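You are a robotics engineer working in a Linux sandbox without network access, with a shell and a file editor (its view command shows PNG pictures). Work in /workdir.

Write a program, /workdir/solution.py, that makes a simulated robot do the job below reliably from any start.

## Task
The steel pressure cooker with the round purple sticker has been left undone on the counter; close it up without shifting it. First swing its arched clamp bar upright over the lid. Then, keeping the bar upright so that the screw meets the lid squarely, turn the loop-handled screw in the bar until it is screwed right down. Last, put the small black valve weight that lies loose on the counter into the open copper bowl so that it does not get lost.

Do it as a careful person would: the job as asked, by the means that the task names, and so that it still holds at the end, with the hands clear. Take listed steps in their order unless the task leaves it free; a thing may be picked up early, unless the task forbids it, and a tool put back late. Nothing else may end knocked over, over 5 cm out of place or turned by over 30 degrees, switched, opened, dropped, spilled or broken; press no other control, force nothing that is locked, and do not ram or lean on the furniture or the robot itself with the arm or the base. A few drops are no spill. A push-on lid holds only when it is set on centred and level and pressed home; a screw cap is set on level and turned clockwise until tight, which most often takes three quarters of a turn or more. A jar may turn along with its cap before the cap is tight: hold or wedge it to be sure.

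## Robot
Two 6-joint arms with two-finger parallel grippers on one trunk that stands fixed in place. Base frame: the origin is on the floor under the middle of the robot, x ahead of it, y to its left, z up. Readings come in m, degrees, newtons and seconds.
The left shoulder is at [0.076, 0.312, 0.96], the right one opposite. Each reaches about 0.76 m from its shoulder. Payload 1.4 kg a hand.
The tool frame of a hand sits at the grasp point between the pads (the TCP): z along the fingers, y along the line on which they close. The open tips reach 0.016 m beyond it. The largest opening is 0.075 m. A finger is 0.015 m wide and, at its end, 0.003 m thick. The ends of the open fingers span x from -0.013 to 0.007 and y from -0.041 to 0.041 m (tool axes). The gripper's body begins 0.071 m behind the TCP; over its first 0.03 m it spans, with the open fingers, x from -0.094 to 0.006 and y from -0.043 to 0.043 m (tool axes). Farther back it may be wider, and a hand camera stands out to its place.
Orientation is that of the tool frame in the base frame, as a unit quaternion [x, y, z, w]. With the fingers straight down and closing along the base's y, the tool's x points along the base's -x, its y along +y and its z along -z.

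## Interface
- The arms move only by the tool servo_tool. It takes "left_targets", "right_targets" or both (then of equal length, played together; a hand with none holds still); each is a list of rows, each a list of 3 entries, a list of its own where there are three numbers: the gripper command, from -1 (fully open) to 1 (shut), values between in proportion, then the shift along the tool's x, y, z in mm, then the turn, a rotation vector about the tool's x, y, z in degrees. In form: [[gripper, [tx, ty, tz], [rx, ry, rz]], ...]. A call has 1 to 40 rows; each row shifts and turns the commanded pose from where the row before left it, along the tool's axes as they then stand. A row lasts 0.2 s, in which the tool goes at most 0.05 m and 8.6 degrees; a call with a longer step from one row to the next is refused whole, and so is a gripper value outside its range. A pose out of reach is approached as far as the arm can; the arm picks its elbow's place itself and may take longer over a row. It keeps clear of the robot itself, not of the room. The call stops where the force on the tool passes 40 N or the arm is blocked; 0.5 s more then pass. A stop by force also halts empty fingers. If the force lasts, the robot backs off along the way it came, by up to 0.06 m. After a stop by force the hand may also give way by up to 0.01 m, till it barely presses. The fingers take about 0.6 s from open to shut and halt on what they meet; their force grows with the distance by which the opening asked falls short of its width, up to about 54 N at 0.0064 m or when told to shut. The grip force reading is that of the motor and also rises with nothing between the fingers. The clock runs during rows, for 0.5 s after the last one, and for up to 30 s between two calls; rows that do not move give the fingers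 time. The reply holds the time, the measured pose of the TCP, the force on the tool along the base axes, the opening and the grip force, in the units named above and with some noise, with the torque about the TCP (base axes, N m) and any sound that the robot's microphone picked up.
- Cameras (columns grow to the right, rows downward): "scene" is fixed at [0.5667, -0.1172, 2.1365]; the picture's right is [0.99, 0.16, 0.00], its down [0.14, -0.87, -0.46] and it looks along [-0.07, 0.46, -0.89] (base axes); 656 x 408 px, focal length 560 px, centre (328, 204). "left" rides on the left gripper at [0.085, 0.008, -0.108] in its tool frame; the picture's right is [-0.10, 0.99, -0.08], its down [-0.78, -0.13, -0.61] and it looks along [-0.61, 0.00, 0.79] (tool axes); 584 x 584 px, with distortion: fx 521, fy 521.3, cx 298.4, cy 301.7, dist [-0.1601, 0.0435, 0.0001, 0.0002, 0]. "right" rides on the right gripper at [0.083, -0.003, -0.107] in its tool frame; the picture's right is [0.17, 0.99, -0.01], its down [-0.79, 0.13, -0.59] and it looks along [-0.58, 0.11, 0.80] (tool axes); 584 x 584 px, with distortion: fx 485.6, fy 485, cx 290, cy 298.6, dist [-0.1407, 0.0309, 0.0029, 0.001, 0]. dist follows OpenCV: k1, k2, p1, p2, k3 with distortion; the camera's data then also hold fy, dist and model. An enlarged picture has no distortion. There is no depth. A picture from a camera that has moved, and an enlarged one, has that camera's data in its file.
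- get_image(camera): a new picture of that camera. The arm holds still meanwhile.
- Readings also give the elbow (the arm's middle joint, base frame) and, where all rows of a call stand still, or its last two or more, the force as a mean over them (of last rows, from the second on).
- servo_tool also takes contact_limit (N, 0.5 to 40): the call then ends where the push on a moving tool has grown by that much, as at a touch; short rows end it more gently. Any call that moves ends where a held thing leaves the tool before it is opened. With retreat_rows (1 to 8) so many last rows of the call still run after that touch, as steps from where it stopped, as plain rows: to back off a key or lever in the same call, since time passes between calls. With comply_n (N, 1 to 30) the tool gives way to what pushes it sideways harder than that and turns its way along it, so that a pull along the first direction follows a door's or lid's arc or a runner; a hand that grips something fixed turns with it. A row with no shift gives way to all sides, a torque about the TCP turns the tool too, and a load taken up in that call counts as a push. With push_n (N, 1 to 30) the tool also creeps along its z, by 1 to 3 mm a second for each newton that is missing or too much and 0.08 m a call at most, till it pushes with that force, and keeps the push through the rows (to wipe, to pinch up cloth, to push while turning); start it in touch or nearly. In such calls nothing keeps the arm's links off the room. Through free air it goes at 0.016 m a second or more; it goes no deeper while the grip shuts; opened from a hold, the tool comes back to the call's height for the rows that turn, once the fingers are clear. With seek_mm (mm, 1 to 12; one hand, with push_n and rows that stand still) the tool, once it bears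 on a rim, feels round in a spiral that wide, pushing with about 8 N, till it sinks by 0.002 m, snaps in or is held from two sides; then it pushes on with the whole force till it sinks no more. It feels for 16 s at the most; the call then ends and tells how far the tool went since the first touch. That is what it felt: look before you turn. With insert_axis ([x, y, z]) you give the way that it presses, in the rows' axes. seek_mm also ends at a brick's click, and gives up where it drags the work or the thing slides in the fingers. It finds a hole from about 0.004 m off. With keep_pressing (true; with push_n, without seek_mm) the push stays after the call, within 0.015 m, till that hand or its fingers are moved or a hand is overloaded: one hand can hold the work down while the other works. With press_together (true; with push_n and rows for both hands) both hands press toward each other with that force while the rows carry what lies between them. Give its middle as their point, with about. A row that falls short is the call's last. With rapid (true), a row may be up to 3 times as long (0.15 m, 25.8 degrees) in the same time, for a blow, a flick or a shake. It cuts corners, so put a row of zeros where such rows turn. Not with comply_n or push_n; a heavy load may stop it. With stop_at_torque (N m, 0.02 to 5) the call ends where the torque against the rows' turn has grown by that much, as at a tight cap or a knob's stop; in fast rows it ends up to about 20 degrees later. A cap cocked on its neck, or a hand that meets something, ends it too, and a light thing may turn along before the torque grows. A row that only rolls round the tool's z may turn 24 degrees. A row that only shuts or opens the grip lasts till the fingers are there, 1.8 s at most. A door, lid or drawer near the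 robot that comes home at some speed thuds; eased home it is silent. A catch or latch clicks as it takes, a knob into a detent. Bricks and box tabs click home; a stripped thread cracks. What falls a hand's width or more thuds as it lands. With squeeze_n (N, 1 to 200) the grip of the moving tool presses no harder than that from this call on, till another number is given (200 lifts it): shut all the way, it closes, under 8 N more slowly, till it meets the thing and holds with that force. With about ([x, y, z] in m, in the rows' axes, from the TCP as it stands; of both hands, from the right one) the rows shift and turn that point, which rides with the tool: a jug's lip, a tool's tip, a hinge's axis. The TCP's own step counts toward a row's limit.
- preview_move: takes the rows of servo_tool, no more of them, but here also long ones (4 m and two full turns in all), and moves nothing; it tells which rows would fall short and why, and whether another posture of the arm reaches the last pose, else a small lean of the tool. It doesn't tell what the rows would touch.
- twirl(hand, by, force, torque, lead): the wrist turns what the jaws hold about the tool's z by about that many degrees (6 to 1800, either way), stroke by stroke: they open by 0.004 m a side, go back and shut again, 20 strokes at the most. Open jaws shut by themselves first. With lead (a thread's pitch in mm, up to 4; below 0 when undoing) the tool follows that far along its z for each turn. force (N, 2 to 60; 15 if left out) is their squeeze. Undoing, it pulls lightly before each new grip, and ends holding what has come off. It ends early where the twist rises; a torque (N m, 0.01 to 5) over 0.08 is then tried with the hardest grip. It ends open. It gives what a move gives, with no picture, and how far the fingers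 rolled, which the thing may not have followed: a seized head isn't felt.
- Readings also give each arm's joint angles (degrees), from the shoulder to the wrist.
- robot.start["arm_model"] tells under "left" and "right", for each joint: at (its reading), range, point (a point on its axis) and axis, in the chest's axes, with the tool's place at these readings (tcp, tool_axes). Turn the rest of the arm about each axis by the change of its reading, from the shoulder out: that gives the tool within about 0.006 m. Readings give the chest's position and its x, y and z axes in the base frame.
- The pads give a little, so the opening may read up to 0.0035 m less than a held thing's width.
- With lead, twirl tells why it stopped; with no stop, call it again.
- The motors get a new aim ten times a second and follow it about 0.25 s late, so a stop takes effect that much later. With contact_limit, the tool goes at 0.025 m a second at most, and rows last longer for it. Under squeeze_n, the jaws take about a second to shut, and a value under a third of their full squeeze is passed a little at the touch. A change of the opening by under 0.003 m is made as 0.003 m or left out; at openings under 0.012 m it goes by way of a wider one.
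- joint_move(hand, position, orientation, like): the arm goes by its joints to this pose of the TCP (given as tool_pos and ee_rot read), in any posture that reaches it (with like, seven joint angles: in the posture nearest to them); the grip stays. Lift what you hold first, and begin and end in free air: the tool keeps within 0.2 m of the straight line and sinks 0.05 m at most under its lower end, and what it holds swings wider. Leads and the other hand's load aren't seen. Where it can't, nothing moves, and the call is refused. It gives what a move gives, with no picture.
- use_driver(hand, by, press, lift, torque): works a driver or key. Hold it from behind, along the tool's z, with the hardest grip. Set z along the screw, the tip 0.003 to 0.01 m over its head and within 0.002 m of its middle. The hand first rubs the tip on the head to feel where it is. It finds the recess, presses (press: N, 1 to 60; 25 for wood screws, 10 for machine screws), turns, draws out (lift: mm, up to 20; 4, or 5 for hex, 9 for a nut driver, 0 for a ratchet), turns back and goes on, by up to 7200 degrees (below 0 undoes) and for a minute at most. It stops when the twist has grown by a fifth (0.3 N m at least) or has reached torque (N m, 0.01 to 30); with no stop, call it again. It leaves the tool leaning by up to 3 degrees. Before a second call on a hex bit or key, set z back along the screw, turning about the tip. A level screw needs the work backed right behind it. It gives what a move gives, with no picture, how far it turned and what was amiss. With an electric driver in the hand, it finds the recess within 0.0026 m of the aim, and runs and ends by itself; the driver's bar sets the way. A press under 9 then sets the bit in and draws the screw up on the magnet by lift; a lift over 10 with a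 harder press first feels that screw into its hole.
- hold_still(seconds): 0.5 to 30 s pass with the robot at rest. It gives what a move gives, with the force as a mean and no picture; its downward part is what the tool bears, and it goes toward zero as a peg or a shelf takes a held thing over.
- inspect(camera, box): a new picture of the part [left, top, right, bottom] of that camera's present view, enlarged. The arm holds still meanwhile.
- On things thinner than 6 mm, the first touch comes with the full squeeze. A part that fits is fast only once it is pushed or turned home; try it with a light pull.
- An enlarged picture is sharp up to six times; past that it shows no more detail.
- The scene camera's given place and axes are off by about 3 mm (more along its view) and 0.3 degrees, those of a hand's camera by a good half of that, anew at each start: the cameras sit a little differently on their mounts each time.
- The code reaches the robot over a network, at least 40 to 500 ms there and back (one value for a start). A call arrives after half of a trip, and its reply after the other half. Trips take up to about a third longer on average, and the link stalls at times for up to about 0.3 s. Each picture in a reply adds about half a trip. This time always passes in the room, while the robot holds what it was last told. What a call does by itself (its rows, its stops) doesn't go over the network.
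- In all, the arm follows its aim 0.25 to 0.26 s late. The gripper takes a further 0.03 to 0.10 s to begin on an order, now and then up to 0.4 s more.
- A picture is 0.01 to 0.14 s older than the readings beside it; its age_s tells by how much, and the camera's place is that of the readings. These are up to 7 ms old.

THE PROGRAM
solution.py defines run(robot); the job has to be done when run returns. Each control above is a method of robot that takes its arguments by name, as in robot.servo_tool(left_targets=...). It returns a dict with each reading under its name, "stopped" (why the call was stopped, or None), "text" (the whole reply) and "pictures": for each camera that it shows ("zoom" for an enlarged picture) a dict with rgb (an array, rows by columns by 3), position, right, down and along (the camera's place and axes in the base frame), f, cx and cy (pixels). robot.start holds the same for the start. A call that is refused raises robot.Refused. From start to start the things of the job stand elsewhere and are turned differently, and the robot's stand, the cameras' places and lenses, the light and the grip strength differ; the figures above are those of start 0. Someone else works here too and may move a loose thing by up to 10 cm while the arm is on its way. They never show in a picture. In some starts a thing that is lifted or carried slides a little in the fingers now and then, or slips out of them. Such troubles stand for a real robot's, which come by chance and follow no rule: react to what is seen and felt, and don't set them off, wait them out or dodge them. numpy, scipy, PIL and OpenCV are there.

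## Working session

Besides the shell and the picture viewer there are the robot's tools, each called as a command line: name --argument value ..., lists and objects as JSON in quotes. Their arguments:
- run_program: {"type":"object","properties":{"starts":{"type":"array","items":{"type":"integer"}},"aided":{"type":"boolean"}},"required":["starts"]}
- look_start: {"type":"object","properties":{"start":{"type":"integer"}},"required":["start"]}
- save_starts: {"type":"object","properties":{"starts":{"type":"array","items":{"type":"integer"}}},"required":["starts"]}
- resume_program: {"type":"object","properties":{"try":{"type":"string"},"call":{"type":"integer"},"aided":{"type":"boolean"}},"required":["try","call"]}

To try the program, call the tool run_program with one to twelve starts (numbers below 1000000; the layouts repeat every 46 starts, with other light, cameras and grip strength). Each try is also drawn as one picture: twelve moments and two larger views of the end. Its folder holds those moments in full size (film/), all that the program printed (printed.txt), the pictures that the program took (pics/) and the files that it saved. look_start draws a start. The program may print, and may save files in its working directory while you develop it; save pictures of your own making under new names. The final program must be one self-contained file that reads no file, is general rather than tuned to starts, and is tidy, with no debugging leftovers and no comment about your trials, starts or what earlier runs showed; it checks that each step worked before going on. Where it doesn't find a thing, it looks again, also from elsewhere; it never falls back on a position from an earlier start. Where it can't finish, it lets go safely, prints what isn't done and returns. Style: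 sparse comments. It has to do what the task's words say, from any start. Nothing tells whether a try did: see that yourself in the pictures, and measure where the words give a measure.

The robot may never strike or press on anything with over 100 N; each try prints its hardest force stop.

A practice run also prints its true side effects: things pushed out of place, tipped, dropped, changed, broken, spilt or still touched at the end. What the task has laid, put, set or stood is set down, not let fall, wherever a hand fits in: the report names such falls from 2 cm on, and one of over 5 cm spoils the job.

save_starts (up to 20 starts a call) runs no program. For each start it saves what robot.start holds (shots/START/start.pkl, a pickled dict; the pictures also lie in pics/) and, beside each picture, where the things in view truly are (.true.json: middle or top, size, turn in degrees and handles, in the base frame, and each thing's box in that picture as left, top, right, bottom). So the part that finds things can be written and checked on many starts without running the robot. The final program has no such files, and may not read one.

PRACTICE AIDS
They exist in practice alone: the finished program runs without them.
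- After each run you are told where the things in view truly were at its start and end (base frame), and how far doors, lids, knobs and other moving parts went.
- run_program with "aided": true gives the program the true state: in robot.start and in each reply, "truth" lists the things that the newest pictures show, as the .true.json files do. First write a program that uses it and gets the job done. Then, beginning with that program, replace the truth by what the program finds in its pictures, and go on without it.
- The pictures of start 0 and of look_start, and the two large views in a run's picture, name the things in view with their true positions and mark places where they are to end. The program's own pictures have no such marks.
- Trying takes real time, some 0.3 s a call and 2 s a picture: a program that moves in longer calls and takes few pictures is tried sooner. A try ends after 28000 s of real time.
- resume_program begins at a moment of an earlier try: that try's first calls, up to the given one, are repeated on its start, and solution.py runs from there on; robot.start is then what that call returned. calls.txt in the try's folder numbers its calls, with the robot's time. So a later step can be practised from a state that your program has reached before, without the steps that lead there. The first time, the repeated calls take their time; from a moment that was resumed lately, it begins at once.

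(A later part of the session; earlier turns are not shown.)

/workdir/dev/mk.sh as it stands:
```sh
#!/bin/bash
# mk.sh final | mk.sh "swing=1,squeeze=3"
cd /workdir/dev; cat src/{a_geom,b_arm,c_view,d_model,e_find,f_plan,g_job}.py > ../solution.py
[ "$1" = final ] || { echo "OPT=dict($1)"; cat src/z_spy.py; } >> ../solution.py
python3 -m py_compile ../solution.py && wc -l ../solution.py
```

```bash
cd /workdir/dev; cat src/a_geom.py; sed -n 125,210p src/d_model.py; cat src/f_plan.py
```

```text
"""Close the pressure cooker and put its valve weight into the copper bowl."""
from collections import Counter
from contextlib import suppress
from itertools import product
from typing import NamedTuple

import cv2
import numpy as np
from scipy.ndimage import gaussian_filter1d
from scipy.optimize import minimize
from scipy.spatial import ConvexHull
from scipy.spatial.distance import cdist
from scipy.spatial.transform import Rotation

X, Y, UP = np.eye(3)
SIDES = {"left": 1, "right": -1}


class Failed(Exception):
    pass


# ---------------------------------------------------------------- geometry

def unit(v):
    v = np.asarray(v, float)
    return v / np.maximum(np.linalg.norm(v, axis=-1, keepdims=True), 1e-12)


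def length(v):
    return np.linalg.norm(v, axis=-1)


def turn(axis, degrees):
    return cv2.Rodrigues(axis * np.radians(degrees))[0]


def heading(degrees):
    a = np.radians(degrees)
    return np.stack([np.cos(a), np.sin(a), np.zeros_like(a)], -1)


def bearing(v):
    return np.degrees(np.arctan2(v[1], v[0]))


def wrap(angle, period=360):
    return (angle + period / 2) % period - period / 2


def attitude(yaw, pitch, roll=0):
    """Tool axes for fingers that point along yaw and dip by pitch."""
    return turn(UP, yaw) @ turn(Y, 90 + pitch) @ turn(UP, roll)


def backed_off(pose, distance):
    return pose[0] - distance * pose[1][:, 2], pose[1]


def raised(pose, height):
    return pose[0] + height * UP, pose[1]


def between(start, end, step, angle):
    """Poses on the straight way from start to end."""
    shift, spin = end[0] - start[0], Rotation.from_matrix(start[1].T @ end[1]).as_rotvec(degrees=True)
    count = int(np.ceil(max(length(shift) / step, length(spin) / angle, 1)))
    return [(start[0] + part * shift, start[1] @ turn(spin, part)) for part in np.arange(1, count + 1) / count]


def resample(points, spacing):
    points = np.asarray(points, float)
    run = np.r_[0, np.cumsum(length(np.diff(points[:, :3], axis=0)))]
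    at = np.linspace(0, run[-1], max(2, int(run[-1] / spacing) + 1))
    return np.column_stack([np.interp(at, run, column) for column in points.T])


def shortfall(value, wanted, tolerated):
    return (max(0, wanted - value) / tolerated)**2


def cheapest(cost, *ranges):
    """The lowest cost on a grid, polished by a local search, and where it lies."""
    steps = np.diag([values[1] - values[0] for values in ranges]) / 2
    results = [minimize(lambda x: cost(*x), start, method="Nelder-Mead",
                        options=dict(initial_simplex=np.r_[[start], start + steps], maxfev=200))
               for start in sorted(product(*ranges), key=lambda x: cost(*x))[:3]]
    best = min(results, key=lambda result: result.fun)
    return best.fun, best.x




class Weight(NamedTuple):
    """A stem with a wider head; it leans toward yaw when it has fallen over."""
    x: float
    y: float
    floor: float
    scale: float
    yaw: float = 0.0
    lean: float = 0.0

    @property
    def middle(self):
        return np.array([self.x, self.y, self.floor + 0.0095 * self.scale])

    @property
    def frame(self):
        return turn(UP, self.yaw) @ turn(Y, self.lean)

    @property
    def head(self):
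        return self.middle + 0.0065 * self.scale * self.frame[:, 2]

    def moved_to(self, place):
        return self._replace(x=place[0], y=place[1])

    def outline(self, eye):
        eye, parts = (eye - self.middle) @ self.frame / self.scale, []
        for height, radius, slope in ((0.0095, 0.0088, 0.3), (0.0035, 0.0105, 0.3), (-0.0095, 0.0077, 0)):
            points, tangents, _ = ring(height * UP, radius, 32)
            on_flank = np.sum((eye - points) * (np.cross(tangents, UP) + slope * UP), axis=1) > 0
            parts.append((points, tangents, on_flank | ((eye[2] > height) == (height > 0.009))))
        aside = 0.0077 * unit(np.cross(UP, eye))
        stem = np.array([height * UP + sign * aside for height in np.linspace(-0.0085, 0.0015, 7) for sign in (1, -1)])
        points, tangents, facing = joined(*parts, (stem, np.tile(UP, (14, 1)), np.ones(14, bool)))
        hidden = (points[:, 2] < 0.003) & (eye[2] > 0.004) & through_disc(points, eye, 0.0035 * UP, 0.0105)
        return self.middle + self.scale * points @ self.frame.T, tangents @ self.frame.T, facing & ~hidden


class Bowl(NamedTuple):
    """The rim is a little oval, by stretch along x and by shear along the diagonal."""
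    x: float
    y: float
    floor: float
    scale: float
    stretch: float = 0.0
    shear: float = 0.0

    @property
    def middle(self):
        return np.array([self.x, self.y, self.floor + 0.049 * self.scale])

    def headroom(self, points, margin):
        """How far these points may sink before they come within margin of the bowl or the counter."""
        radii = self.scale * np.array([0.039, 0.048, 0.055, 0.06, 0.061]) + margin * np.array([-1, -1, -1, 1, 1])
        heights = self.scale * np.interp(length((points - self.middle)[:, :2]), radii, [0.002, 0.016, 0.05, 0.05, 0])
        return (points[:, 2] - self.floor - heights - margin).min()

    def wall_outline(self, eye, side):
        depths, radii = self.scale * BOWL_WALL.T
        view = eye - self.middle
        cosine = (radii + np.gradient(radii, depths) * (view[2] - depths)) / length(view[:2])
        around = bearing(view) + side * np.degrees(np.arccos(cosine.clip(-1, 1)))
        points = self.middle + depths[:, None] * UP + radii[:, None] * heading(around)
        return points, unit(np.gradient(points, axis=0)), abs(cosine) < 0.9

    def outline(self, eye):
        rim, tangents, _ = ring(self.middle, 0.058 * self.scale, 90)
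        near = np.sum((eye - rim) * (rim - self.middle), axis=1) > 0
        base, along, _ = ring(self.middle - 0.047 * self.scale * UP, 0.0415 * self.scale, 60)
        above = eye[2] > self.middle[2]
        inside = above & through_disc(base, eye, self.middle, 0.054 * self.scale)
        points, tangents, facing = joined((rim, tangents, near | above), self.wall_outline(eye, 1),
                                          self.wall_outline(eye, -1), (base, along, inside))
        oval = np.array([[self.stretch, self.shear, 0], [self.shear, -self.stretch, 0], [0, 0, 0]])
        return points + (points - self.middle) @ oval, tangents, facing


# ---------------------------------------------------------------- planning

STAND_OFF, SINK = 0.085, 0.005
PUSH_GAP = 0.006
PUSH_RADIUS = 0.029
STROKE_END = 140
WEDGE = turn(Y, 15)


def plan_rise(arm, cooker):
    """Postures that fold the arm up, first swinging aside where the hand would brush the cooker."""
    def postures(aside):
        first, second = (arm.posture + [aside, -up, 0, 0, 0, 0] for up in (2, 20))
        return np.array([first, second, [second[0], *FOLDED]])

    def cost(aside):
        hands = (pos + hand_points(arm.gap) @ axes.T
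                 for pos, axes in joint_route(arm.side, [arm.posture, *postures(aside)]))
        return sum(shortfall(cooker.clearance(hand), 0.03, 0.01) for hand in hands)

    return postures(min((0, 7, -7), key=cost) if cooker else 0)


def swing_pose(cooker, height, tilt, way, slant):
    """The fingers hold the screw at this height, coming from the given way, slant degrees off its axis."""
    axes = cooker.frame(tilt) @ attitude(way, 90 - slant)
    return cooker.point(height, tilt) - 0.007 * axes[:, 2], axes


def approach(pose):
    return [pose, backed_off(pose, STAND_OFF)]


def swing_options(side, cooker, usable):
    """Holds on the boss (in the loop's plane) and on the spindle (across it), cheapest first."""
    straight = bearing(cooker.hinge - arm_root(side)) - cooker.yaw
    options = []
    for on_boss in (True, False):
        height = BOSS_HEIGHT + cooker.lift - (0 if on_boss else 0.021)
        ways = cooker.loop + np.array([0, 180]) + (90 if on_boss else 0)
        slants = range(-30, 91, 10) if on_boss else range(60, 101, 10)
        starts = [s for s in product(ways, range(-36, 37, 12), slants)
                  if usable(approach(swing_pose(cooker, height, cooker.tilt, s[0] + s[1], s[2])))]
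        ends = [e for e in product(range(-45, 46, 5), range(60, 111, 3))
                if usable([swing_pose(cooker, height, 0, straight + e[0], e[1])])]
        for (way, skew, slant), (yaw, last_slant) in product(starts, ends):
            twist, slip = wrap(straight + yaw - way - skew), last_slant - slant
            cost = abs(twist) + 0.5 * abs(slip) + 0.02 * yaw**2
            if on_boss and skew + twist < 30:
                cost += 0.1 * skew**2
            elif not on_boss and abs(skew + twist) < 40:
                cost += 0.02 * (skew**2 + (skew + twist)**2 + (slant - 90)**2)
            else:
                continue
            options.append((cost, height, way + skew, twist, slant, slip))
    return sorted(options)


def plan_swing(arm, cooker):
    """The cost of the best hold, the opening that it needs, and the hand's pose for each tilt of the bar."""
    for spare, margin, room, penalty in ((0.018, 10, 0.022, 0), (0.01, 7, 0.014, 20), (0.003, 4, 0.007, 50),
                                         (-0.015, 2, 0.007, 100)):
        def usable(poses):
            bodies = (pos + BODY @ axes.T for pos, axes in poses)
            return arm.reaches(poses, spare, margin) and all(
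                min(cooker.pot_clearance(body), body[:, 2].min() - cooker.counter) > room for body in bodies)

        for cost, height, way, twist, slant, slip in swing_options(arm.side, cooker, usable)[:600]:
            def pose_at(seen, tilt):
                done = 1 - tilt / cooker.tilt
                return swing_pose(seen, height, tilt, way + done * twist, slant + done * slip)

            if usable([pose_at(cooker, tilt) for tilt in np.linspace(0, cooker.tilt, 12)]):
                return cost + penalty, 0.07 if height > BOSS_HEIGHT + cooker.lift - 0.01 else 0.028, pose_at
    return np.inf, None, None


def stroke_point(angle, radius):
    """The fingertip's place (ahead, left) on its clockwise way round the screw; 0 degrees is nearest the robot."""
    if angle < -20:
        return np.array([np.interp(angle, [-60, -20], [-0.015, -0.94 * radius]),
                         radius * (1.3 * np.radians(angle + 20) - 0.34)])
    return radius * heading(180 - angle)[:2]


def push_pose(cooker, axes, point):
    ahead = turn(UP, bearing(axes @ WEDGE[:, 2]))
    return cooker.point(LOOP_HEIGHT + cooker.lift) + ahead[:, :2] @ point - axes @ TIP, axes


def plan_push(arm, cooker):
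    """Tool axes whose pushes on the loop press the bar against its stop, with their cost."""
    points = [stroke_point(angle, PUSH_RADIUS * cooker.scale) for angle in (STROKE_END, 90, -70)]
    upright = cooker._replace(tilt=0)

    def axes_for(skew, pitch, roll):
        return attitude(cooker.yaw + 180 - skew, pitch, roll) @ WEDGE.T

    def cost(skew, pitch, roll):
        poses = [push_pose(cooker, axes_for(skew, pitch, roll), point) for point in points]
        room = min(upright.clearance(pos - cooker.lift * UP + BODY @ axes.T) for pos, axes in poses)
        return (max(arm.strain(pose) for pose in poses) + shortfall(room, 0.02, 0.005)
                + ((skew - 38) / 15)**2 + ((pitch - 8) / 12)**2 + ((roll + 60) / 20)**2)

    value, best = cheapest(cost, range(-30, 51, 20), (-12, 0, 12), (-60, -80))
    return value, axes_for(*best)


HOLD = np.array([0, 0, 0.008])
PICK_GAP, RELEASE_GAP = 0.044, 0.032
HIGHEST_FALL = 0.039
COST_LIMIT = 700


def crowding(cooker, side, pose, gap):
    room = min(cooker.clearance(pose[0] + hand_points(gap)[::2] @ pose[1].T),
               cooker.clearance(arm_points(side, pose)) - 0.035)
    return shortfall(room, 0.028, 0.004) + shortfall(room, 0.008, 0.0005)


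def plan_release(arm, bowl, cooker):
    """The pose that holds the weight lowest in the bowl, with its cost."""
    points = np.r_[hand_points(RELEASE_GAP) - HOLD, BALL * 0.009]
    straight = bearing(bowl.middle - arm_root(arm.side))

    def pose_for(yaw, pitch, roll, offset):
        axes, spot = attitude(straight + yaw, pitch, roll), bowl.middle + offset * bowl.scale * heading(straight)
        return spot - bowl.headroom(spot + points @ axes.T, 0.002) * UP - axes @ HOLD, axes

    def cost(yaw, pitch, roll, offset):
        pos, axes = pose = pose_for(yaw, pitch, roll, offset)
        fall = (pos + axes @ HOLD)[2] - bowl.floor - 0.013
        return (arm.strain(pose) + crowding(cooker, arm.side, pose, RELEASE_GAP)
                + (fall / 0.006)**2 + shortfall(HIGHEST_FALL - fall, 0, 0.0005)
                + (offset / 0.024)**6 + (roll / 10)**2 + (yaw / 40)**2 + ((pitch - 60) / 40)**2)

    value, best = cheapest(cost, (0, -25, 25), range(10, 71, 6), (0, -35, 35), (-0.025, 0))
    return value, pose_for(*best)


def poised(pose, height):
    """Above the pose, with the fingers a little more level so that they reach as far."""
    across = unit(np.cross(pose[1][:, 2], UP))
    return pose[0] + height * UP, turn(across, min(250 * height, 5)) @ pose[1]


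def low_pose(axes, spot, point, gap, bowl):
    """The pose that brings a point of the hand as near down to the spot as there is room, and the height left."""
    room = min(bowl.headroom(spot + (finger_points(gap) - point) @ axes.T, 0),
               bowl.headroom(spot + (BODY - point) @ axes.T, 0.007), 0)
    return (spot - room * UP - axes @ point, axes), -room


def hover(pose, part=1.0):
    return raised(backed_off(pose, 0.065 * part), 0.008 * part)


def plan_pick(arm, weight, bowl, cooker, release):
    """The pose that pinches the weight, as level and as like the pose of release as may be, with its cost."""
    spot = 0.6 * weight.middle + 0.4 * weight.head
    straight = bearing(spot - arm_root(arm.side))

    def pose_for(yaw, pitch, roll):
        return low_pose(attitude(straight + yaw, pitch, roll), spot, HOLD, 0.036, bowl)

    def cost(yaw, pitch, roll):
        pose, high = pose_for(yaw, pitch, roll)
        slope = abs(pose[1][2, 1])
        return (max(arm.strain(p) + crowding(cooker, arm.side, p, PICK_GAP) for p in (pose, hover(pose)))
                + (high / 0.002)**2 + (high / 0.005)**8 + (slope / 0.25)**2 + (slope / 0.45)**10 + (yaw / 40)**2
                + length(pose[1][2] - release[1][2])**2)

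    value, best = cheapest(cost, (0, -15, 15, -40, 40), range(30, 91, 10), range(-45, 46, 15))
    return value, pose_for(*best)[0]


def plan_pull(arm, weight, bowl, cooker):
    """Where the shut fingers hook over a weight that is too far off to pinch, and where they draw it to."""
    away = (weight.middle - arm_root(arm.side))[:2]
    reaches = 0.02, 0.02 - np.clip(length(away) - 0.64, 0.04, 0.1)

    def poses_for(yaw, pitch, roll):
        axes, ahead = attitude(bearing(away) + yaw, pitch, roll), heading(bearing(away) + yaw)
        flank = TIP - [0.006, 0.007 * axes[2, 1], 0]
        return zip(*(low_pose(axes, weight.middle + reach * ahead, flank, 0, bowl) for reach in reaches))

    def cost(yaw, pitch, roll):
        poses, highs = poses_for(yaw, pitch, roll)
        return (max(arm.strain(p) + crowding(cooker, arm.side, p, 0) for p in (*poses, raised(poses[0], 0.03)))
                + (max(highs) / 0.0015)**2 + (max(highs) / 0.004)**8
                + ((pitch - 30) / 10)**2 + ((abs(roll) - 90) / 25)**2 + (yaw / 20)**2 + 12)

    value, best = cheapest(cost, (0, -20, 20), range(16, 41, 6), (-90, -50, 50, 90))
    return value, next(poses_for(*best))
```

```bash
cd /workdir/dev; ./mk.sh final; cp -r src ../tmp/src_028; awk 'length>120' ../solution.py; grep -n "truth\|open(\|pickle\|print(" ../solution.py; python3 -m pyflakes ../solution.py 2>&1 | head
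```

```text
1498 ../solution.py
1483:                print("Trouble:", trouble)
1491:        print("Not done: the cooker is not closed, and the valve weight is not in the bowl.")
1493:        print("Not done: the cooker is closed, but the valve weight is not in the bowl.")
1495:        print("Not done: the valve weight is in the bowl, but the cooker no longer shows as closed.")
1497:        print("Done: the cooker is closed and the valve weight is in the bowl.")
python3.13: No module named pyflakes
```

run_program --starts '[1000,1001,1002,1003,1004,1005,1006,1007,1008,1009,1010,1011]'

```text
start 1000: the program ran to its end; ended at 348 s after 221 calls; force stops 0; side effects: none; picture: runs/028_start1000/film.png
truly, at the start (base frame, m): yoke of the sixth steel pressure cooker from the l middle [0.491, 0.397, 0.966], turned to 70.0 degrees (shut 0.0, open 70.0); clamp screw of the sixth steel pressure cooker fro middle [0.437, 0.349, 0.992], turned to 1023.1 degrees (shut 0.0, open 1080.0); pressure cooker valve weight middle [0.444, 0.587, 0.859], turned -90.0 degrees; copper weighing bowl middle [0.614, 0.639, 0.873], turned -94.0 degrees; clamp spindle of the sixth steel pressure cooker f middle [0.472, 0.38, 0.975], slid to 0.0134 (shut 0.0, open 0.016); steel pressure cooker middle [0.551, 0.45, 0.916], turned -48.0 degrees; pressure cooker lid middle [0.551, 0.45, 1.0], turned -48.0 degrees; shop scale tare button middle [0.549, 0.86, 0.91], slid to -0.0 (shut 0.0, open 0.002); left stock cupboard door middle [0.32, 0.508, 0.483], turned to 0.0 degrees (shut 0.0, open 108.0)
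truly, at the end (base frame, m): yoke of the sixth steel pressure cooker from the l middle [0.551, 0.451, 1.022], turned to 0.0 degrees (shut 0.0, open 70.0); clamp screw of the sixth steel pressure cooker fro middle [0.551, 0.451, 1.085], turned to -0.0 degrees (shut 0.0, open 1080.0); pressure cooker valve weight middle [0.622, 0.642, 0.861], turned -94.0 degrees; copper weighing bowl middle [0.614, 0.638, 0.873], turned -94.0 degrees; clamp spindle of the sixth steel pressure cooker f middle [0.551, 0.451, 1.036], slid to -0.0 (shut 0.0, open 0.016); pressure cooker lid middle [0.551, 0.451, 1.0], turned -49.0 degrees; steel pressure cooker middle [0.551, 0.451, 0.916], turned -49.0 degrees
truly, parts that move: yoke of the sixth steel pressure cooker from the l turns from 0 (shut) to 70 (open) degrees: 70 at the start, 0 to 70 on the way, 0 at the end; clamp screw of the sixth steel pressure cooker fro turns from 0 (shut) to 1080 (open) degrees: 1023.1 at the start, -0 to 1023.1 on the way, -0 at the end; clamp spindle of the sixth steel pressure cooker f slides from 0 (shut) to 16 (open) mm: 13.4 at the start, -0 to 13.4 on the way, -0 at the end; shop scale tare button slides from 0 (shut) to 2 (open) mm: -0 at the start, -0 to -0 on the way, -0 at the end; left stock cupboard door turns from 0 (shut) to 108 (open) degrees: 0 at the start, 0 to 0 on the way, 0 at the end; counter kettle bail turns from 0 (shut) to 70 (open) degrees: 0 at the start, 0 to 0 on the way, 0 at the end
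Done: the cooker is closed and the valve weight is in the bowl.

start 1001: the program ran to its end; ended at 401 s after 246 calls; force stops 0; side effects: none; picture: runs/028_start1001/film.png
truly, at the start (base frame, m): yoke of the sixth steel pressure cooker from the l middle [0.591, 0.249, 1.059], turned to 70.0 degrees (shut 0.0, open 70.0); clamp screw of the sixth steel pressure cooker fro middle [0.528, 0.2, 1.088], turned to 1023.1 degrees (shut 0.0, open 1080.0); pressure cooker valve weight middle [0.674, 0.461, 0.941], turned -178.0 degrees; copper weighing bowl middle [0.478, 0.56, 0.957], turned 0.0 degrees; coin middle [0.294, 0.787, 0.932], turned -44.0 degrees; gift card middle [0.063, 0.752, 0.932], turned 36.0 degrees; coin middle [0.319, 0.82, 0.932], turned -44.0 degrees; card reader enter key middle [0.279, 0.844, 0.957], slid to -0.0 (shut 0.0, open 0.002); clamp spindle of the sixth steel pressure cooker f middle [0.569, 0.231, 1.069], slid to 0.0148 (shut 0.0, open 0.017); card reader cancel key middle [0.252, 0.864, 0.957], slid to -0.0 (shut 0.0, open 0.002); card reader five key middle [0.285, 0.881, 0.963], slid to -0.0 (shut 0.0, open 0.002)
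truly, at the end (base frame, m): yoke of the sixth steel pressure cooker from the l middle [0.659, 0.303, 1.121], turned to 0.0 degrees (shut 0.0, open 70.0); clamp screw of the sixth steel pressure cooker fro middle [0.659, 0.303, 1.191], turned to 0.0 degrees (shut 0.0, open 1080.0); pressure cooker valve weight middle [0.467, 0.556, 0.943], turned -146.0 degrees; copper weighing bowl middle [0.474, 0.554, 0.957], turned -2.0 degrees; clamp spindle of the sixth steel pressure cooker f middle [0.659, 0.303, 1.136], slid to -0.0 (shut 0.0, open 0.017); coin middle [0.294, 0.787, 0.932], turned -44.0 degrees; pressure cooker lid middle [0.659, 0.303, 1.097], turned -51.0 degrees; gift card middle [0.063, 0.752, 0.932], turned 36.0 degrees
truly, parts that move: yoke of the sixth steel pressure cooker from the l turns from 0 (shut) to 70 (open) degrees: 70 at the start, -0 to 70 on the way, 0 at the end; clamp screw of the sixth steel pressure cooker fro turns from 0 (shut) to 1080 (open) degrees: 1023.1 at the start, -0 to 1023.1 on the way, 0 at the end; card reader enter key slides from 0 (shut) to 2 (open) mm: -0 at the start, -0 to -0 on the way, -0 at the end; clamp spindle of the sixth steel pressure cooker f slides from 0 (shut) to 17 (open) mm: 14.8 at the start, -0 to 14.8 on the way, -0 at the end; card reader cancel key slides from 0 (shut) to 2 (open) mm: -0 at the start, -0 to -0 on the way, -0 at the end; card reader five key slides from 0 (shut) to 2 (open) mm: -0 at the start, -0 to -0 on the way, -0 at the end; shop scale tare button slides from 0 (shut) to 2 (open) mm: -0 at the start, -0 to -0 on the way, -0 at the end
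Done: the cooker is closed and the valve weight is in the bowl.

start 1002: the program ran to its end; ended at 372 s after 235 calls; force stops 0; side effects: none; picture: runs/028_start1002/film.png
truly, at the start (base frame, m): yoke of the sixth steel pressure cooker from the l middle [0.559, -0.078, 1.049], turned to 70.0 degrees (shut 0.0, open 70.0); clamp screw of the sixth steel pressure cooker fro middle [0.481, -0.085, 1.078], turned to 1023.1 degrees (shut 0.0, open 1080.0); pressure cooker valve weight middle [0.699, 0.141, 0.932], turned -101.0 degrees; copper weighing bowl middle [0.75, 0.253, 0.948], turned 4.0 degrees; clamp spindle of the sixth steel pressure cooker f middle [0.531, -0.081, 1.059], slid to 0.0146 (shut 0.0, open 0.017); right stock cupboard door middle [0.478, -0.301, 0.521], turned to 0.0 degrees (shut 0.0, open 108.0); left stock cupboard door middle [0.513, 0.159, 0.521], turned to 0.0 degrees (shut 0.0, open 108.0); steel pressure cooker middle [0.646, -0.07, 0.994], turned -85.0 degrees; gift card middle [0.605, 0.685, 0.922], turned -14.0 degrees; coin middle [0.779, 0.532, 0.923], turned -94.0 degrees
truly, at the end (base frame, m): yoke of the sixth steel pressure cooker from the l middle [0.65, -0.066, 1.11], turned to 0.0 degrees (shut 0.0, open 70.0); clamp screw of the sixth steel pressure cooker fro middle [0.65, -0.066, 1.179], turned to -0.0 degrees (shut 0.0, open 1080.0); pressure cooker valve weight middle [0.773, 0.249, 0.934], turned -90.0 degrees; copper weighing bowl middle [0.749, 0.254, 0.948], turned 3.0 degrees; clamp spindle of the sixth steel pressure cooker f middle [0.65, -0.066, 1.125], slid to -0.0 (shut 0.0, open 0.017); pressure cooker lid middle [0.65, -0.066, 1.086], turned -90.0 degrees
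truly, parts that move: yoke of the sixth steel pressure cooker from the l turns from 0 (shut) to 70 (open) degrees: 70 at the start, -0 to 70 on the way, 0 at the end; clamp screw of the sixth steel pressure cooker fro turns from 0 (shut) to 1080 (open) degrees: 1023.1 at the start, -0 to 1023.1 on the way, -0 at the end; clamp spindle of the sixth steel pressure cooker f slides from 0 (shut) to 17 (open) mm: 14.6 at the start, 0 to 14.6 on the way, -0 at the end; right stock cupboard door turns from 0 (shut) to 108 (open) degrees: 0 at the start, 0 to 0 on the way, 0 at the end; left stock cupboard door turns from 0 (shut) to 108 (open) degrees: 0 at the start, 0 to 0 on the way, 0 at the end; shop scale tare button slides from 0 (shut) to 2 (open) mm: -0 at the start, -0 to -0 on the way, -0 at the end; card reader enter key slides from 0 (shut) to 2 (open) mm: -0 at the start, -0 to -0 on the way, -0 at the end; card reader five key slides from 0 (shut) to 2 (open) mm: -0 at the start, -0 to -0 on the way, -0 at the end
Done: the cooker is closed and the valve weight is in the bowl.

start 1003: the program ran to its end; ended at 336 s after 229 calls; force stops 0; side effects: none; picture: runs/028_start1003/film.png
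truly, at the start (base frame, m): yoke of the sixth steel pressure cooker from the l middle [0.663, 0.094, 1.076], turned to 70.0 degrees (shut 0.0, open 70.0); clamp screw of the sixth steel pressure cooker fro middle [0.585, 0.075, 1.105], turned to 1023.1 degrees (shut 0.0, open 1080.0); pressure cooker valve weight middle [0.603, 0.324, 0.956], turned 112.0 degrees; copper weighing bowl middle [0.643, 0.457, 0.972], turned -21.0 degrees
truly, at the end (base frame, m): yoke of the sixth steel pressure cooker from the l middle [0.751, 0.114, 1.139], turned to 0.0 degrees (shut 0.0, open 70.0); clamp screw of the sixth steel pressure cooker fro middle [0.751, 0.114, 1.209], turned to 0.0 degrees (shut 0.0, open 1080.0); pressure cooker valve weight middle [0.642, 0.459, 0.958], turned 128.0 degrees; copper weighing bowl middle [0.627, 0.452, 0.972], turned -21.0 degrees
truly, parts that move: yoke of the sixth steel pressure cooker from the l turns from 0 (shut) to 70 (open) degrees: 70 at the start, -0 to 70 on the way, 0 at the end; clamp screw of the sixth steel pressure cooker fro turns from 0 (shut) to 1080 (open) degrees: 1023.1 at the start, -0 to 1023.1 on the way, 0 at the end; clamp spindle of the sixth steel pressure cooker f slides from 0 (shut) to 17 (open) mm: 15 at the start, -0 to 15 on the way, -0 at the end; shop scale tare button slides from 0 (shut) to 2 (open) mm: -0 at the start, -0 to -0 on the way, -0 at the end
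Done: the cooker is closed and the valve weight is in the bowl.

start 1004: the program ran to its end; ended at 401 s after 235 calls; force stops 0; side effects: pressure cooker valve weight was let fall 3 cm into its place; picture: runs/028_start1004/film.png
truly, at the start (base frame, m): yoke of the sixth steel pressure cooker from the l middle [0.538, -0.051, 1.099], turned to 70.0 degrees (shut 0.0, open 70.0); clamp screw of the sixth steel pressure cooker fro middle [0.492, 0.016, 1.129], turned to 1023.1 degrees (shut 0.0, open 1080.0); pressure cooker valve weight middle [0.446, 0.065, 0.977], turned 148.0 degrees; copper weighing bowl middle [0.714, 0.07, 0.994], turned 15.0 degrees; coin middle [0.639, 0.458, 0.968], turned -78.0 degrees; gift card middle [0.481, 0.641, 0.968], turned -10.0 degrees; clamp spindle of the sixth steel pressure cooker f middle [0.522, -0.027, 1.109], slid to 0.0152 (shut 0.0, open 0.018)
truly, at the end (base frame, m): yoke of the sixth steel pressure cooker from the l middle [0.592, -0.126, 1.162], turned to 0.1 degrees (shut 0.0, open 70.0); clamp screw of the sixth steel pressure cooker fro middle [0.592, -0.126, 1.234], turned to 0.0 degrees (shut 0.0, open 1080.0); pressure cooker valve weight middle [0.747, 0.06, 0.979], turned -25.0 degrees; copper weighing bowl middle [0.712, 0.071, 0.994], turned 13.0 degrees
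truly, parts that move: yoke of the sixth steel pressure cooker from the l turns from 0 (shut) to 70 (open) degrees: 70 at the start, -0 to 70 on the way, 0.1 at the end; clamp screw of the sixth steel pressure cooker fro turns from 0 (shut) to 1080 (open) degrees: 1023.1 at the start, -0 to 1026.5 on the way, 0 at the end; clamp spindle of the sixth steel pressure cooker f slides from 0 (shut) to 18 (open) mm: 15.2 at the start, 0 to 15.2 on the way, 0 at the end; counter kettle bail turns from 0 (shut) to 70 (open) degrees: -0 at the start, -0 to -0 on the way, -0 at the end; left stock cupboard door turns from 0 (shut) to 108 (open) degrees: 0 at the start, 0 to 0 on the way, 0 at the end
Done: the cooker is closed and the valve weight is in the bowl.

start 1005: the program ran to its end; ended at 549 s after 289 calls; force stops 0; side effects: none; picture: runs/028_start1005/film.png
truly, at the start (base frame, m): yoke of the sixth steel pressure cooker from the l middle [0.587, -0.105, 0.991], turned to 70.0 degrees (shut 0.0, open 70.0); clamp screw of the sixth steel pressure cooker fro middle [0.541, -0.047, 1.018], turned to 1023.1 degrees (shut 0.0, open 1080.0); pressure cooker valve weight middle [0.634, 0.025, 0.881], turned -43.0 degrees; copper weighing bowl middle [0.788, 0.129, 0.896], turned 145.0 degrees; steel pressure cooker middle [0.638, -0.169, 0.94], turned -142.0 degrees; clamp spindle of the sixth steel pressure cooker f middle [0.571, -0.085, 1.0], slid to 0.0137 (shut 0.0, open 0.016); pressure cooker lid middle [0.638, -0.169, 1.026], turned -142.0 degrees; gift card middle [0.62, 0.522, 0.872], turned -16.0 degrees; coin middle [0.779, 0.374, 0.873], turned -96.0 degrees; right stock cupboard door middle [0.476, -0.399, 0.496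], turned to 0.0 degrees (shut 0.0, open 108.0); coin middle [0.818, 0.375, 0.873], turned -96.0 degrees; ink pad middle [0.794, -0.524, 0.88], turned -96.0 degrees; top left unit drawer middle [0.762, 0.517, 0.755], slid to 0.0 (shut 0.0, open 0.458)
truly, at the end (base frame, m): yoke of the sixth steel pressure cooker from the l middle [0.637, -0.168, 1.048], turned to 0.0 degrees (shut 0.0, open 70.0); clamp screw of the sixth steel pressure cooker fro middle [0.637, -0.168, 1.113], turned to 0.0 degrees (shut 0.0, open 1080.0); pressure cooker valve weight middle [0.71, -0.026, 0.881], turned -47.0 degrees; copper weighing bowl middle [0.788, 0.129, 0.896], turned 145.0 degrees; clamp spindle of the sixth steel pressure cooker f middle [0.637, -0.168, 1.062], slid to -0.0 (shut 0.0, open 0.016); pressure cooker lid middle [0.637, -0.168, 1.026], turned -142.0 degrees
truly, parts that move: yoke of the sixth steel pressure cooker from the l turns from 0 (shut) to 70 (open) degrees: 70 at the start, -0 to 70 on the way, 0 at the end; clamp screw of the sixth steel pressure cooker fro turns from 0 (shut) to 1080 (open) degrees: 1023.1 at the start, -0 to 1023.1 on the way, 0 at the end; clamp spindle of the sixth steel pressure cooker f slides from 0 (shut) to 16 (open) mm: 13.7 at the start, 0 to 13.7 on the way, -0 at the end; right stock cupboard door turns from 0 (shut) to 108 (open) degrees: 0 at the start, 0 to 0 on the way, 0 at the end; top left unit drawer slides from 0 (shut) to 458 (open) mm: 0 at the start, 0 to 0 on the way, 0 at the end; shop scale tare button slides from 0 (shut) to 2 (open) mm: -0 at the start, -0 to -0 on the way, -0 at the end; counter kettle bail turns from 0 (shut) to 70 (open) degrees: 0 at the start, 0 to 0 on the way, 0 at the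 end; left stock cupboard door turns from 0 (shut) to 108 (open) degrees: 0 at the start, 0 to 0 on the way, 0 at the end
Trouble: the weight is not between the fingers
Trouble: the weight is not where it was
Trouble: the weight is not where it was
Trouble: the weight is not where it was
Trouble: the weight is not where it was
Trouble: the weight is not where it was
Trouble: the weight is not where it was
Not done: the cooker is closed, but the valve weight is not in the bowl.

start 1006: the program ran to its end; ended at 305 s after 222 calls; force stops 0; side effects: pressure cooker valve weight was let fall 2 cm into its place; picture: runs/028_start1006/film.png
truly, at the start (base frame, m): yoke of the sixth steel pressure cooker from the l middle [0.666, -0.03, 0.973], turned to 70.0 degrees (shut 0.0, open 70.0); clamp screw of the sixth steel pressure cooker fro middle [0.61, -0.077, 1.0], turned to 1023.1 degrees (shut 0.0, open 1080.0); pressure cooker valve weight middle [0.678, 0.244, 0.864], turned 137.0 degrees; copper weighing bowl middle [0.798, 0.31, 0.879], turned 134.0 degrees; clamp spindle of the sixth steel pressure cooker f middle [0.646, -0.047, 0.982], slid to 0.0136 (shut 0.0, open 0.016); gift card middle [0.561, 0.686, 0.855], turned -4.0 degrees; steel pressure cooker middle [0.728, 0.022, 0.922], turned -50.0 degrees; pressure cooker lid middle [0.728, 0.022, 1.008], turned -50.0 degrees; coin middle [0.747, 0.576, 0.856], turned 96.0 degrees
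truly, at the end (base frame, m): yoke of the sixth steel pressure cooker from the l middle [0.726, 0.023, 1.03], turned to 0.0 degrees (shut 0.0, open 70.0); clamp screw of the sixth steel pressure cooker fro middle [0.726, 0.023, 1.094], turned to 0.0 degrees (shut 0.0, open 1080.0); pressure cooker valve weight middle [0.786, 0.318, 0.866], turned 142.0 degrees; copper weighing bowl middle [0.794, 0.312, 0.879], turned 133.0 degrees
truly, parts that move: yoke of the sixth steel pressure cooker from the l turns from 0 (shut) to 70 (open) degrees: 70 at the start, -0 to 70 on the way, 0 at the end; clamp screw of the sixth steel pressure cooker fro turns from 0 (shut) to 1080 (open) degrees: 1023.1 at the start, -0 to 1023.1 on the way, 0 at the end; clamp spindle of the sixth steel pressure cooker f slides from 0 (shut) to 16 (open) mm: 13.6 at the start, 0 to 13.6 on the way, -0 at the end; counter kettle bail turns from 0 (shut) to 70 (open) degrees: 0 at the start, 0 to 0 on the way, 0 at the end; shop scale tare button slides from 0 (shut) to 2 (open) mm: -0 at the start, -0 to -0 on the way, -0 at the end; left stock cupboard door turns from 0 (shut) to 108 (open) degrees: 0 at the start, 0 to 0 on the way, 0 at the end
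Done: the cooker is closed and the valve weight is in the bowl.

start 1007: the program ran to its end; ended at 348 s after 247 calls; force stops 0; side effects: none; picture: runs/028_start1007/film.png
truly, at the start (base frame, m): yoke of the sixth steel pressure cooker from the l middle [0.52, 0.319, 1.075], turned to 70.0 degrees (shut 0.0, open 70.0); clamp screw of the sixth steel pressure cooker fro middle [0.503, 0.241, 1.103], turned to 1023.1 degrees (shut 0.0, open 1080.0); pressure cooker valve weight middle [0.435, 0.598, 0.956], turned -33.0 degrees; copper weighing bowl middle [0.374, 0.722, 0.972], turned -53.0 degrees; steel pressure cooker middle [0.538, 0.406, 1.019], turned -12.0 degrees; pressure cooker lid middle [0.538, 0.406, 1.113], turned -12.0 degrees; clamp spindle of the sixth steel pressure cooker f middle [0.514, 0.292, 1.085], slid to 0.0148 (shut 0.0, open 0.017)
truly, at the end (base frame, m): yoke of the sixth steel pressure cooker from the l middle [0.535, 0.402, 1.136], turned to 0.0 degrees (shut 0.0, open 70.0); clamp screw of the sixth steel pressure cooker fro middle [0.535, 0.402, 1.206], turned to -0.0 degrees (shut 0.0, open 1080.0); pressure cooker valve weight middle [0.373, 0.725, 0.958], turned -13.0 degrees; copper weighing bowl middle [0.372, 0.725, 0.972], turned -53.0 degrees; pressure cooker lid middle [0.536, 0.404, 1.113], turned -14.0 degrees; steel pressure cooker middle [0.535, 0.402, 1.019], turned -14.0 degrees
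truly, parts that move: yoke of the sixth steel pressure cooker from the l turns from 0 (shut) to 70 (open) degrees: 70 at the start, -0 to 70 on the way, 0 at the end; clamp screw of the sixth steel pressure cooker fro turns from 0 (shut) to 1080 (open) degrees: 1023.1 at the start, -0 to 1023.1 on the way, -0 at the end; clamp spindle of the sixth steel pressure cooker f slides from 0 (shut) to 17 (open) mm: 14.8 at the start, -0 to 14.8 on the way, -0 at the end; shop scale tare button slides from 0 (shut) to 2 (open) mm: -0 at the start, -0 to -0 on the way, -0 at the end; card reader enter key slides from 0 (shut) to 2 (open) mm: -0 at the start, -0 to -0 on the way, -0 at the end
Trouble: stopped in row 5 (left hand): the held thing left the tool; the commanded pose is now the measured one
Done: the cooker is closed and the valve weight is in the bowl.

start 1008: the program ran to its end; ended at 380 s after 255 calls; force stops 0; side effects: none; picture: runs/028_start1008/film.png
truly, at the start (base frame, m): yoke of the sixth steel pressure cooker from the l middle [0.629, 0.33, 1.091], turned to 70.0 degrees (shut 0.0, open 70.0); clamp screw of the sixth steel pressure cooker fro middle [0.548, 0.341, 1.121], turned to 1023.1 degrees (shut 0.0, open 1080.0); pressure cooker valve weight middle [0.751, 0.469, 0.968], turned 86.0 degrees; copper weighing bowl middle [0.549, 0.687, 0.985], turned 59.0 degrees; clamp spindle of the sixth steel pressure cooker f middle [0.6, 0.334, 1.101], slid to 0.0153 (shut 0.0, open 0.018); left stock cupboard door middle [0.447, 0.388, 0.539], turned to 0.0 degrees (shut 0.0, open 108.0)
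truly, at the end (base frame, m): yoke of the sixth steel pressure cooker from the l middle [0.721, 0.321, 1.155], turned to 0.0 degrees (shut 0.0, open 70.0); clamp screw of the sixth steel pressure cooker fro middle [0.721, 0.321, 1.227], turned to 0.0 degrees (shut 0.0, open 1080.0); pressure cooker valve weight middle [0.556, 0.699, 0.971], turned 107.0 degrees; copper weighing bowl middle [0.548, 0.687, 0.985], turned 59.0 degrees
truly, parts that move: yoke of the sixth steel pressure cooker from the l turns from 0 (shut) to 70 (open) degrees: 70 at the start, -0 to 70 on the way, 0 at the end; clamp screw of the sixth steel pressure cooker fro turns from 0 (shut) to 1080 (open) degrees: 1023.1 at the start, -0 to 1023.1 on the way, 0 at the end; clamp spindle of the sixth steel pressure cooker f slides from 0 (shut) to 18 (open) mm: 15.3 at the start, 0 to 15.3 on the way, -0 at the end; left stock cupboard door turns from 0 (shut) to 108 (open) degrees: 0 at the start, 0 to 0 on the way, 0 at the end; shop scale tare button slides from 0 (shut) to 2 (open) mm: -0 at the start, -0 to -0 on the way, -0 at the end; card reader enter key slides from 0 (shut) to 2 (open) mm: -0 at the start, -0 to -0 on the way, -0 at the end; card reader five key slides from 0 (shut) to 2 (open) mm: -0 at the start, -0 to -0 on the way, -0 at the end; card reader cancel key slides from 0 (shut) to 2 (open) mm: -0 at the start, -0 to -0 on the way, -0 at the end
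Done: the cooker is closed and the valve weight is in the bowl.

start 1009: the program ran to its end; ended at 314 s after 233 calls; force stops 0; side effects: pressure cooker valve weight was let fall 3 cm into its place; picture: runs/028_start1009/film.png
truly, at the start (base frame, m): yoke of the sixth steel pressure cooker from the l middle [0.545, 0.112, 1.108], turned to 70.0 degrees (shut 0.0, open 70.0); clamp screw of the sixth steel pressure cooker fro middle [0.492, 0.048, 1.138], turned to 1023.1 degrees (shut 0.0, open 1080.0); pressure cooker valve weight middle [0.58, 0.502, 0.985], turned -54.0 degrees; copper weighing bowl middle [0.739, 0.459, 1.002], turned 122.0 degrees; clamp spindle of the sixth steel pressure cooker f middle [0.526, 0.089, 1.119], slid to 0.0153 (shut 0.0, open 0.018); steel pressure cooker middle [0.603, 0.183, 1.051], turned -39.0 degrees; pressure cooker lid middle [0.603, 0.183, 1.148], turned -39.0 degrees
truly, at the end (base frame, m): yoke of the sixth steel pressure cooker from the l middle [0.601, 0.181, 1.173], turned to 0.0 degrees (shut 0.0, open 70.0); clamp screw of the sixth steel pressure cooker fro middle [0.601, 0.181, 1.245], turned to 0.0 degrees (shut 0.0, open 1080.0); pressure cooker valve weight middle [0.731, 0.455, 0.988], turned -51.0 degrees; copper weighing bowl middle [0.734, 0.457, 1.002], turned 122.0 degrees; pressure cooker lid middle [0.602, 0.181, 1.148], turned -39.0 degrees; steel pressure cooker middle [0.602, 0.181, 1.051], turned -39.0 degrees
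truly, parts that move: yoke of the sixth steel pressure cooker from the l turns from 0 (shut) to 70 (open) degrees: 70 at the start, -0 to 70 on the way, 0 at the end; clamp screw of the sixth steel pressure cooker fro turns from 0 (shut) to 1080 (open) degrees: 1023.1 at the start, -0 to 1023.1 on the way, 0 at the end; clamp spindle of the sixth steel pressure cooker f slides from 0 (shut) to 18 (open) mm: 15.3 at the start, 0 to 15.3 on the way, -0 at the end; shop scale tare button slides from 0 (shut) to 2 (open) mm: -0 at the start, -0 to -0 on the way, -0 at the end; card reader enter key slides from 0 (shut) to 2 (open) mm: -0 at the start, -0 to -0 on the way, -0 at the end
Done: the cooker is closed and the valve weight is in the bowl.

start 1010: the program ran to its end; ended at 424 s after 289 calls; force stops 0; side effects: pressure cooker valve weight was let fall 3 cm into its place; picture: runs/028_start1010/film.png
truly, at the start (base frame, m): yoke of the sixth steel pressure cooker from the l middle [0.649, 0.088, 1.1], turned to 70.0 degrees (shut 0.0, open 70.0); clamp screw of the sixth steel pressure cooker fro middle [0.596, 0.151, 1.129], turned to 1023.1 degrees (shut 0.0, open 1080.0); pressure cooker valve weight middle [0.586, 0.105, 0.978], turned 136.0 degrees; copper weighing bowl middle [0.771, 0.369, 0.994], turned 98.0 degrees; right stock cupboard door middle [0.562, -0.264, 0.55], turned to 0.0 degrees (shut 0.0, open 108.0); left stock cupboard door middle [0.528, 0.215, 0.55], turned to 0.0 degrees (shut 0.0, open 108.0); clamp spindle of the sixth steel pressure cooker f middle [0.631, 0.11, 1.11], slid to 0.0152 (shut 0.0, open 0.018)
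truly, at the end (base frame, m): yoke of the sixth steel pressure cooker from the l middle [0.713, 0.02, 1.163], turned to 0.0 degrees (shut 0.0, open 70.0); clamp screw of the sixth steel pressure cooker fro middle [0.713, 0.02, 1.235], turned to 0.0 degrees (shut 0.0, open 1080.0); pressure cooker valve weight middle [0.799, 0.37, 0.98], turned 32.0 degrees; copper weighing bowl middle [0.77, 0.369, 0.994], turned 99.0 degrees
truly, parts that move: yoke of the sixth steel pressure cooker from the l turns from 0 (shut) to 70 (open) degrees: 70 at the start, -0 to 70 on the way, 0 at the end; clamp screw of the sixth steel pressure cooker fro turns from 0 (shut) to 1080 (open) degrees: 1023.1 at the start, -0 to 1025.6 on the way, 0 at the end; right stock cupboard door turns from 0 (shut) to 108 (open) degrees: 0 at the start, 0 to 0 on the way, 0 at the end; left stock cupboard door turns from 0 (shut) to 108 (open) degrees: 0 at the start, 0 to 0 on the way, 0 at the end; clamp spindle of the sixth steel pressure cooker f slides from 0 (shut) to 18 (open) mm: 15.2 at the start, 0 to 15.3 on the way, -0 at the end; card reader enter key slides from 0 (shut) to 2 (open) mm: -0 at the start, -0 to -0 on the way, -0 at the end; card reader five key slides from 0 (shut) to 2 (open) mm: -0 at the start, -0 to -0 on the way, -0 at the end; card reader cancel key slides from 0 (shut) to 2 (open) mm: -0 at the start, -0 to -0 on the way, -0 at the end
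Done: the cooker is closed and the valve weight is in the bowl.

start 1011: the program ran to its end; ended at 329 s after 233 calls; force stops 0; side effects: pressure cooker valve weight was let fall 3 cm into its place; picture: runs/028_start1011/film.png
truly, at the start (base frame, m): yoke of the sixth steel pressure cooker from the l middle [0.577, -0.034, 1.05], turned to 70.0 degrees (shut 0.0, open 70.0); clamp screw of the sixth steel pressure cooker fro middle [0.5, -0.02, 1.078], turned to 1023.1 degrees (shut 0.0, open 1080.0); pressure cooker valve weight middle [0.629, 0.192, 0.932], turned -124.0 degrees; copper weighing bowl middle [0.804, 0.123, 0.948], turned -99.0 degrees; clamp spindle of the sixth steel pressure cooker f middle [0.55, -0.029, 1.06], slid to 0.0146 (shut 0.0, open 0.017); right stock cupboard door middle [0.498, -0.294, 0.521], turned to 0.0 degrees (shut 0.0, open 108.0); left stock cupboard door middle [0.495, 0.168, 0.521], turned to 0.0 degrees (shut 0.0, open 108.0)
truly, at the end (base frame, m): yoke of the sixth steel pressure cooker from the l middle [0.665, -0.05, 1.111], turned to 0.0 degrees (shut 0.0, open 70.0); clamp screw of the sixth steel pressure cooker fro middle [0.665, -0.05, 1.18], turned to 0.0 degrees (shut 0.0, open 1080.0); pressure cooker valve weight middle [0.777, 0.135, 0.934], turned -124.0 degrees; copper weighing bowl middle [0.803, 0.124, 0.948], turned -101.0 degrees; clamp spindle of the sixth steel pressure cooker f middle [0.665, -0.05, 1.126], slid to -0.0 (shut 0.0, open 0.017); pressure cooker lid middle [0.666, -0.05, 1.087], turned -102.0 degrees
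truly, parts that move: yoke of the sixth steel pressure cooker from the l turns from 0 (shut) to 70 (open) degrees: 70 at the start, -0 to 70 on the way, 0 at the end; clamp screw of the sixth steel pressure cooker fro turns from 0 (shut) to 1080 (open) degrees: 1023.1 at the start, -0 to 1023.2 on the way, 0 at the end; clamp spindle of the sixth steel pressure cooker f slides from 0 (shut) to 17 (open) mm: 14.6 at the start, 0 to 14.6 on the way, -0 at the end; right stock cupboard door turns from 0 (shut) to 108 (open) degrees: 0 at the start, 0 to 0 on the way, 0 at the end; left stock cupboard door turns from 0 (shut) to 108 (open) degrees: 0 at the start, 0 to 0 on the way, 0 at the end; counter kettle bail turns from 0 (shut) to 70 (open) degrees: 0 at the start, 0 to 0 on the way, 0 at the end; shop scale tare button slides from 0 (shut) to 2 (open) mm: -0 at the start, -0 to -0 on the way, -0 at the end
Done: the cooker is closed and the valve weight is in the bowl.
```

```bash
cd /workdir; ls runs/028_start1005/ runs/028_start1005/pics | tail -75 | tr '\n' ' '; sed -n 195,260p runs/028_start1005/calls.txt | tr '\n' ';'
```

```text
246_left.png 254_scene.json 254_scene.png 255_zoom.json 255_zoom.png 256_zoom.json 256_zoom.png 257_scene.json 257_scene.png 258_zoom.json 258_zoom.png 261_left.json 261_left.png 267_left.json 267_left.png 271_scene.json 271_scene.png 272_zoom.json 272_zoom.png 273_zoom.json 273_zoom.png 274_scene.json 274_scene.png 275_zoom.json 275_zoom.png 278_left.json 278_left.png 283_scene.json 283_scene.png 284_zoom.json 284_zoom.png 285_zoom.json 285_zoom.png 286_scene.json 286_scene.png 287_zoom.json 287_zoom.png 290_left.json 290_left.png 295_scene.json 295_scene.png 296_zoom.json 296_zoom.png 297_zoom.json 297_zoom.png 298_scene.json 298_scene.png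 299_zoom.json 299_zoom.png 302_left.json 302_left.png 307_scene.json 307_scene.png 308_zoom.json 308_zoom.png 309_zoom.json 309_zoom.png 310_scene.json 310_scene.png 311_zoom.json 311_zoom.png 314_left.json 314_left.png 319_scene.json 319_scene.png 320_zoom.json 320_zoom.png 321_zoom.json 321_zoom.png 322_scene.json 322_scene.png 323_zoom.json 323_zoom.png 326_left.json 326_left.png 195 327.7 s servo_tool;196 328.8 s joint_move;197 329.1 s get_image;198 330.3 s inspect;199 330.9 s inspect;200 331.4 s get_image;201 332.5 s inspect;202 339.2 s servo_tool;203 344.8 s servo_tool;204 345.2 s get_image;205 347.9 s servo_tool;206 349.1 s servo_tool;207 349.5 s get_image;208 351.4 s servo_tool;209 352.5 s servo_tool;210 353.6 s servo_tool;211 354.6 s servo_tool;212 355.0 s get_image;213 357.8 s servo_tool;214 358.9 s servo_tool;215 360.0 s servo_tool;216 363.0 s servo_tool;217 369.5 s servo_tool;218 370.6 s joint_move;219 371.0 s get_image;220 372.6 s inspect;221 373.2 s inspect;222 373.8 s get_image;223 375.0 s inspect;224 384.1 s servo_tool;225 390.0 s servo_tool;226 390.3 s get_image;227 393.2 s servo_tool;228 394.2 s servo_tool;229 395.3 s servo_tool;230 396.4 s servo_tool;231 396.7 s get_image;232 399.1 s servo_tool;233 405.0 s servo_tool;234 406.1 s joint_move;235 406.5 s get_image;236 407.6 s inspect;237 408.2 s inspect;238 408.8 s get_image;239 410.0 s inspect;240 420.4 s servo_tool;241 426.3 s servo_tool;242 426.6 s get_image;243 428.8 s servo_tool;244 434.6 s servo_tool;245 435.6 s joint_move;246 436.0 s get_image;247 437.4 s inspect;248 438.0 s inspect;249 438.6 s get_image;250 439.8 s inspect;251 448.1 s servo_tool;252 453.9 s servo_tool;253 454.2 s get_image;254 456.3 s servo_tool;255 462.1 s servo_tool;256 463.2 s joint_move;257 463.5 s get_image;258 464.9 s inspect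;259 465.5 s inspect;260 466.1 s get_image;
```

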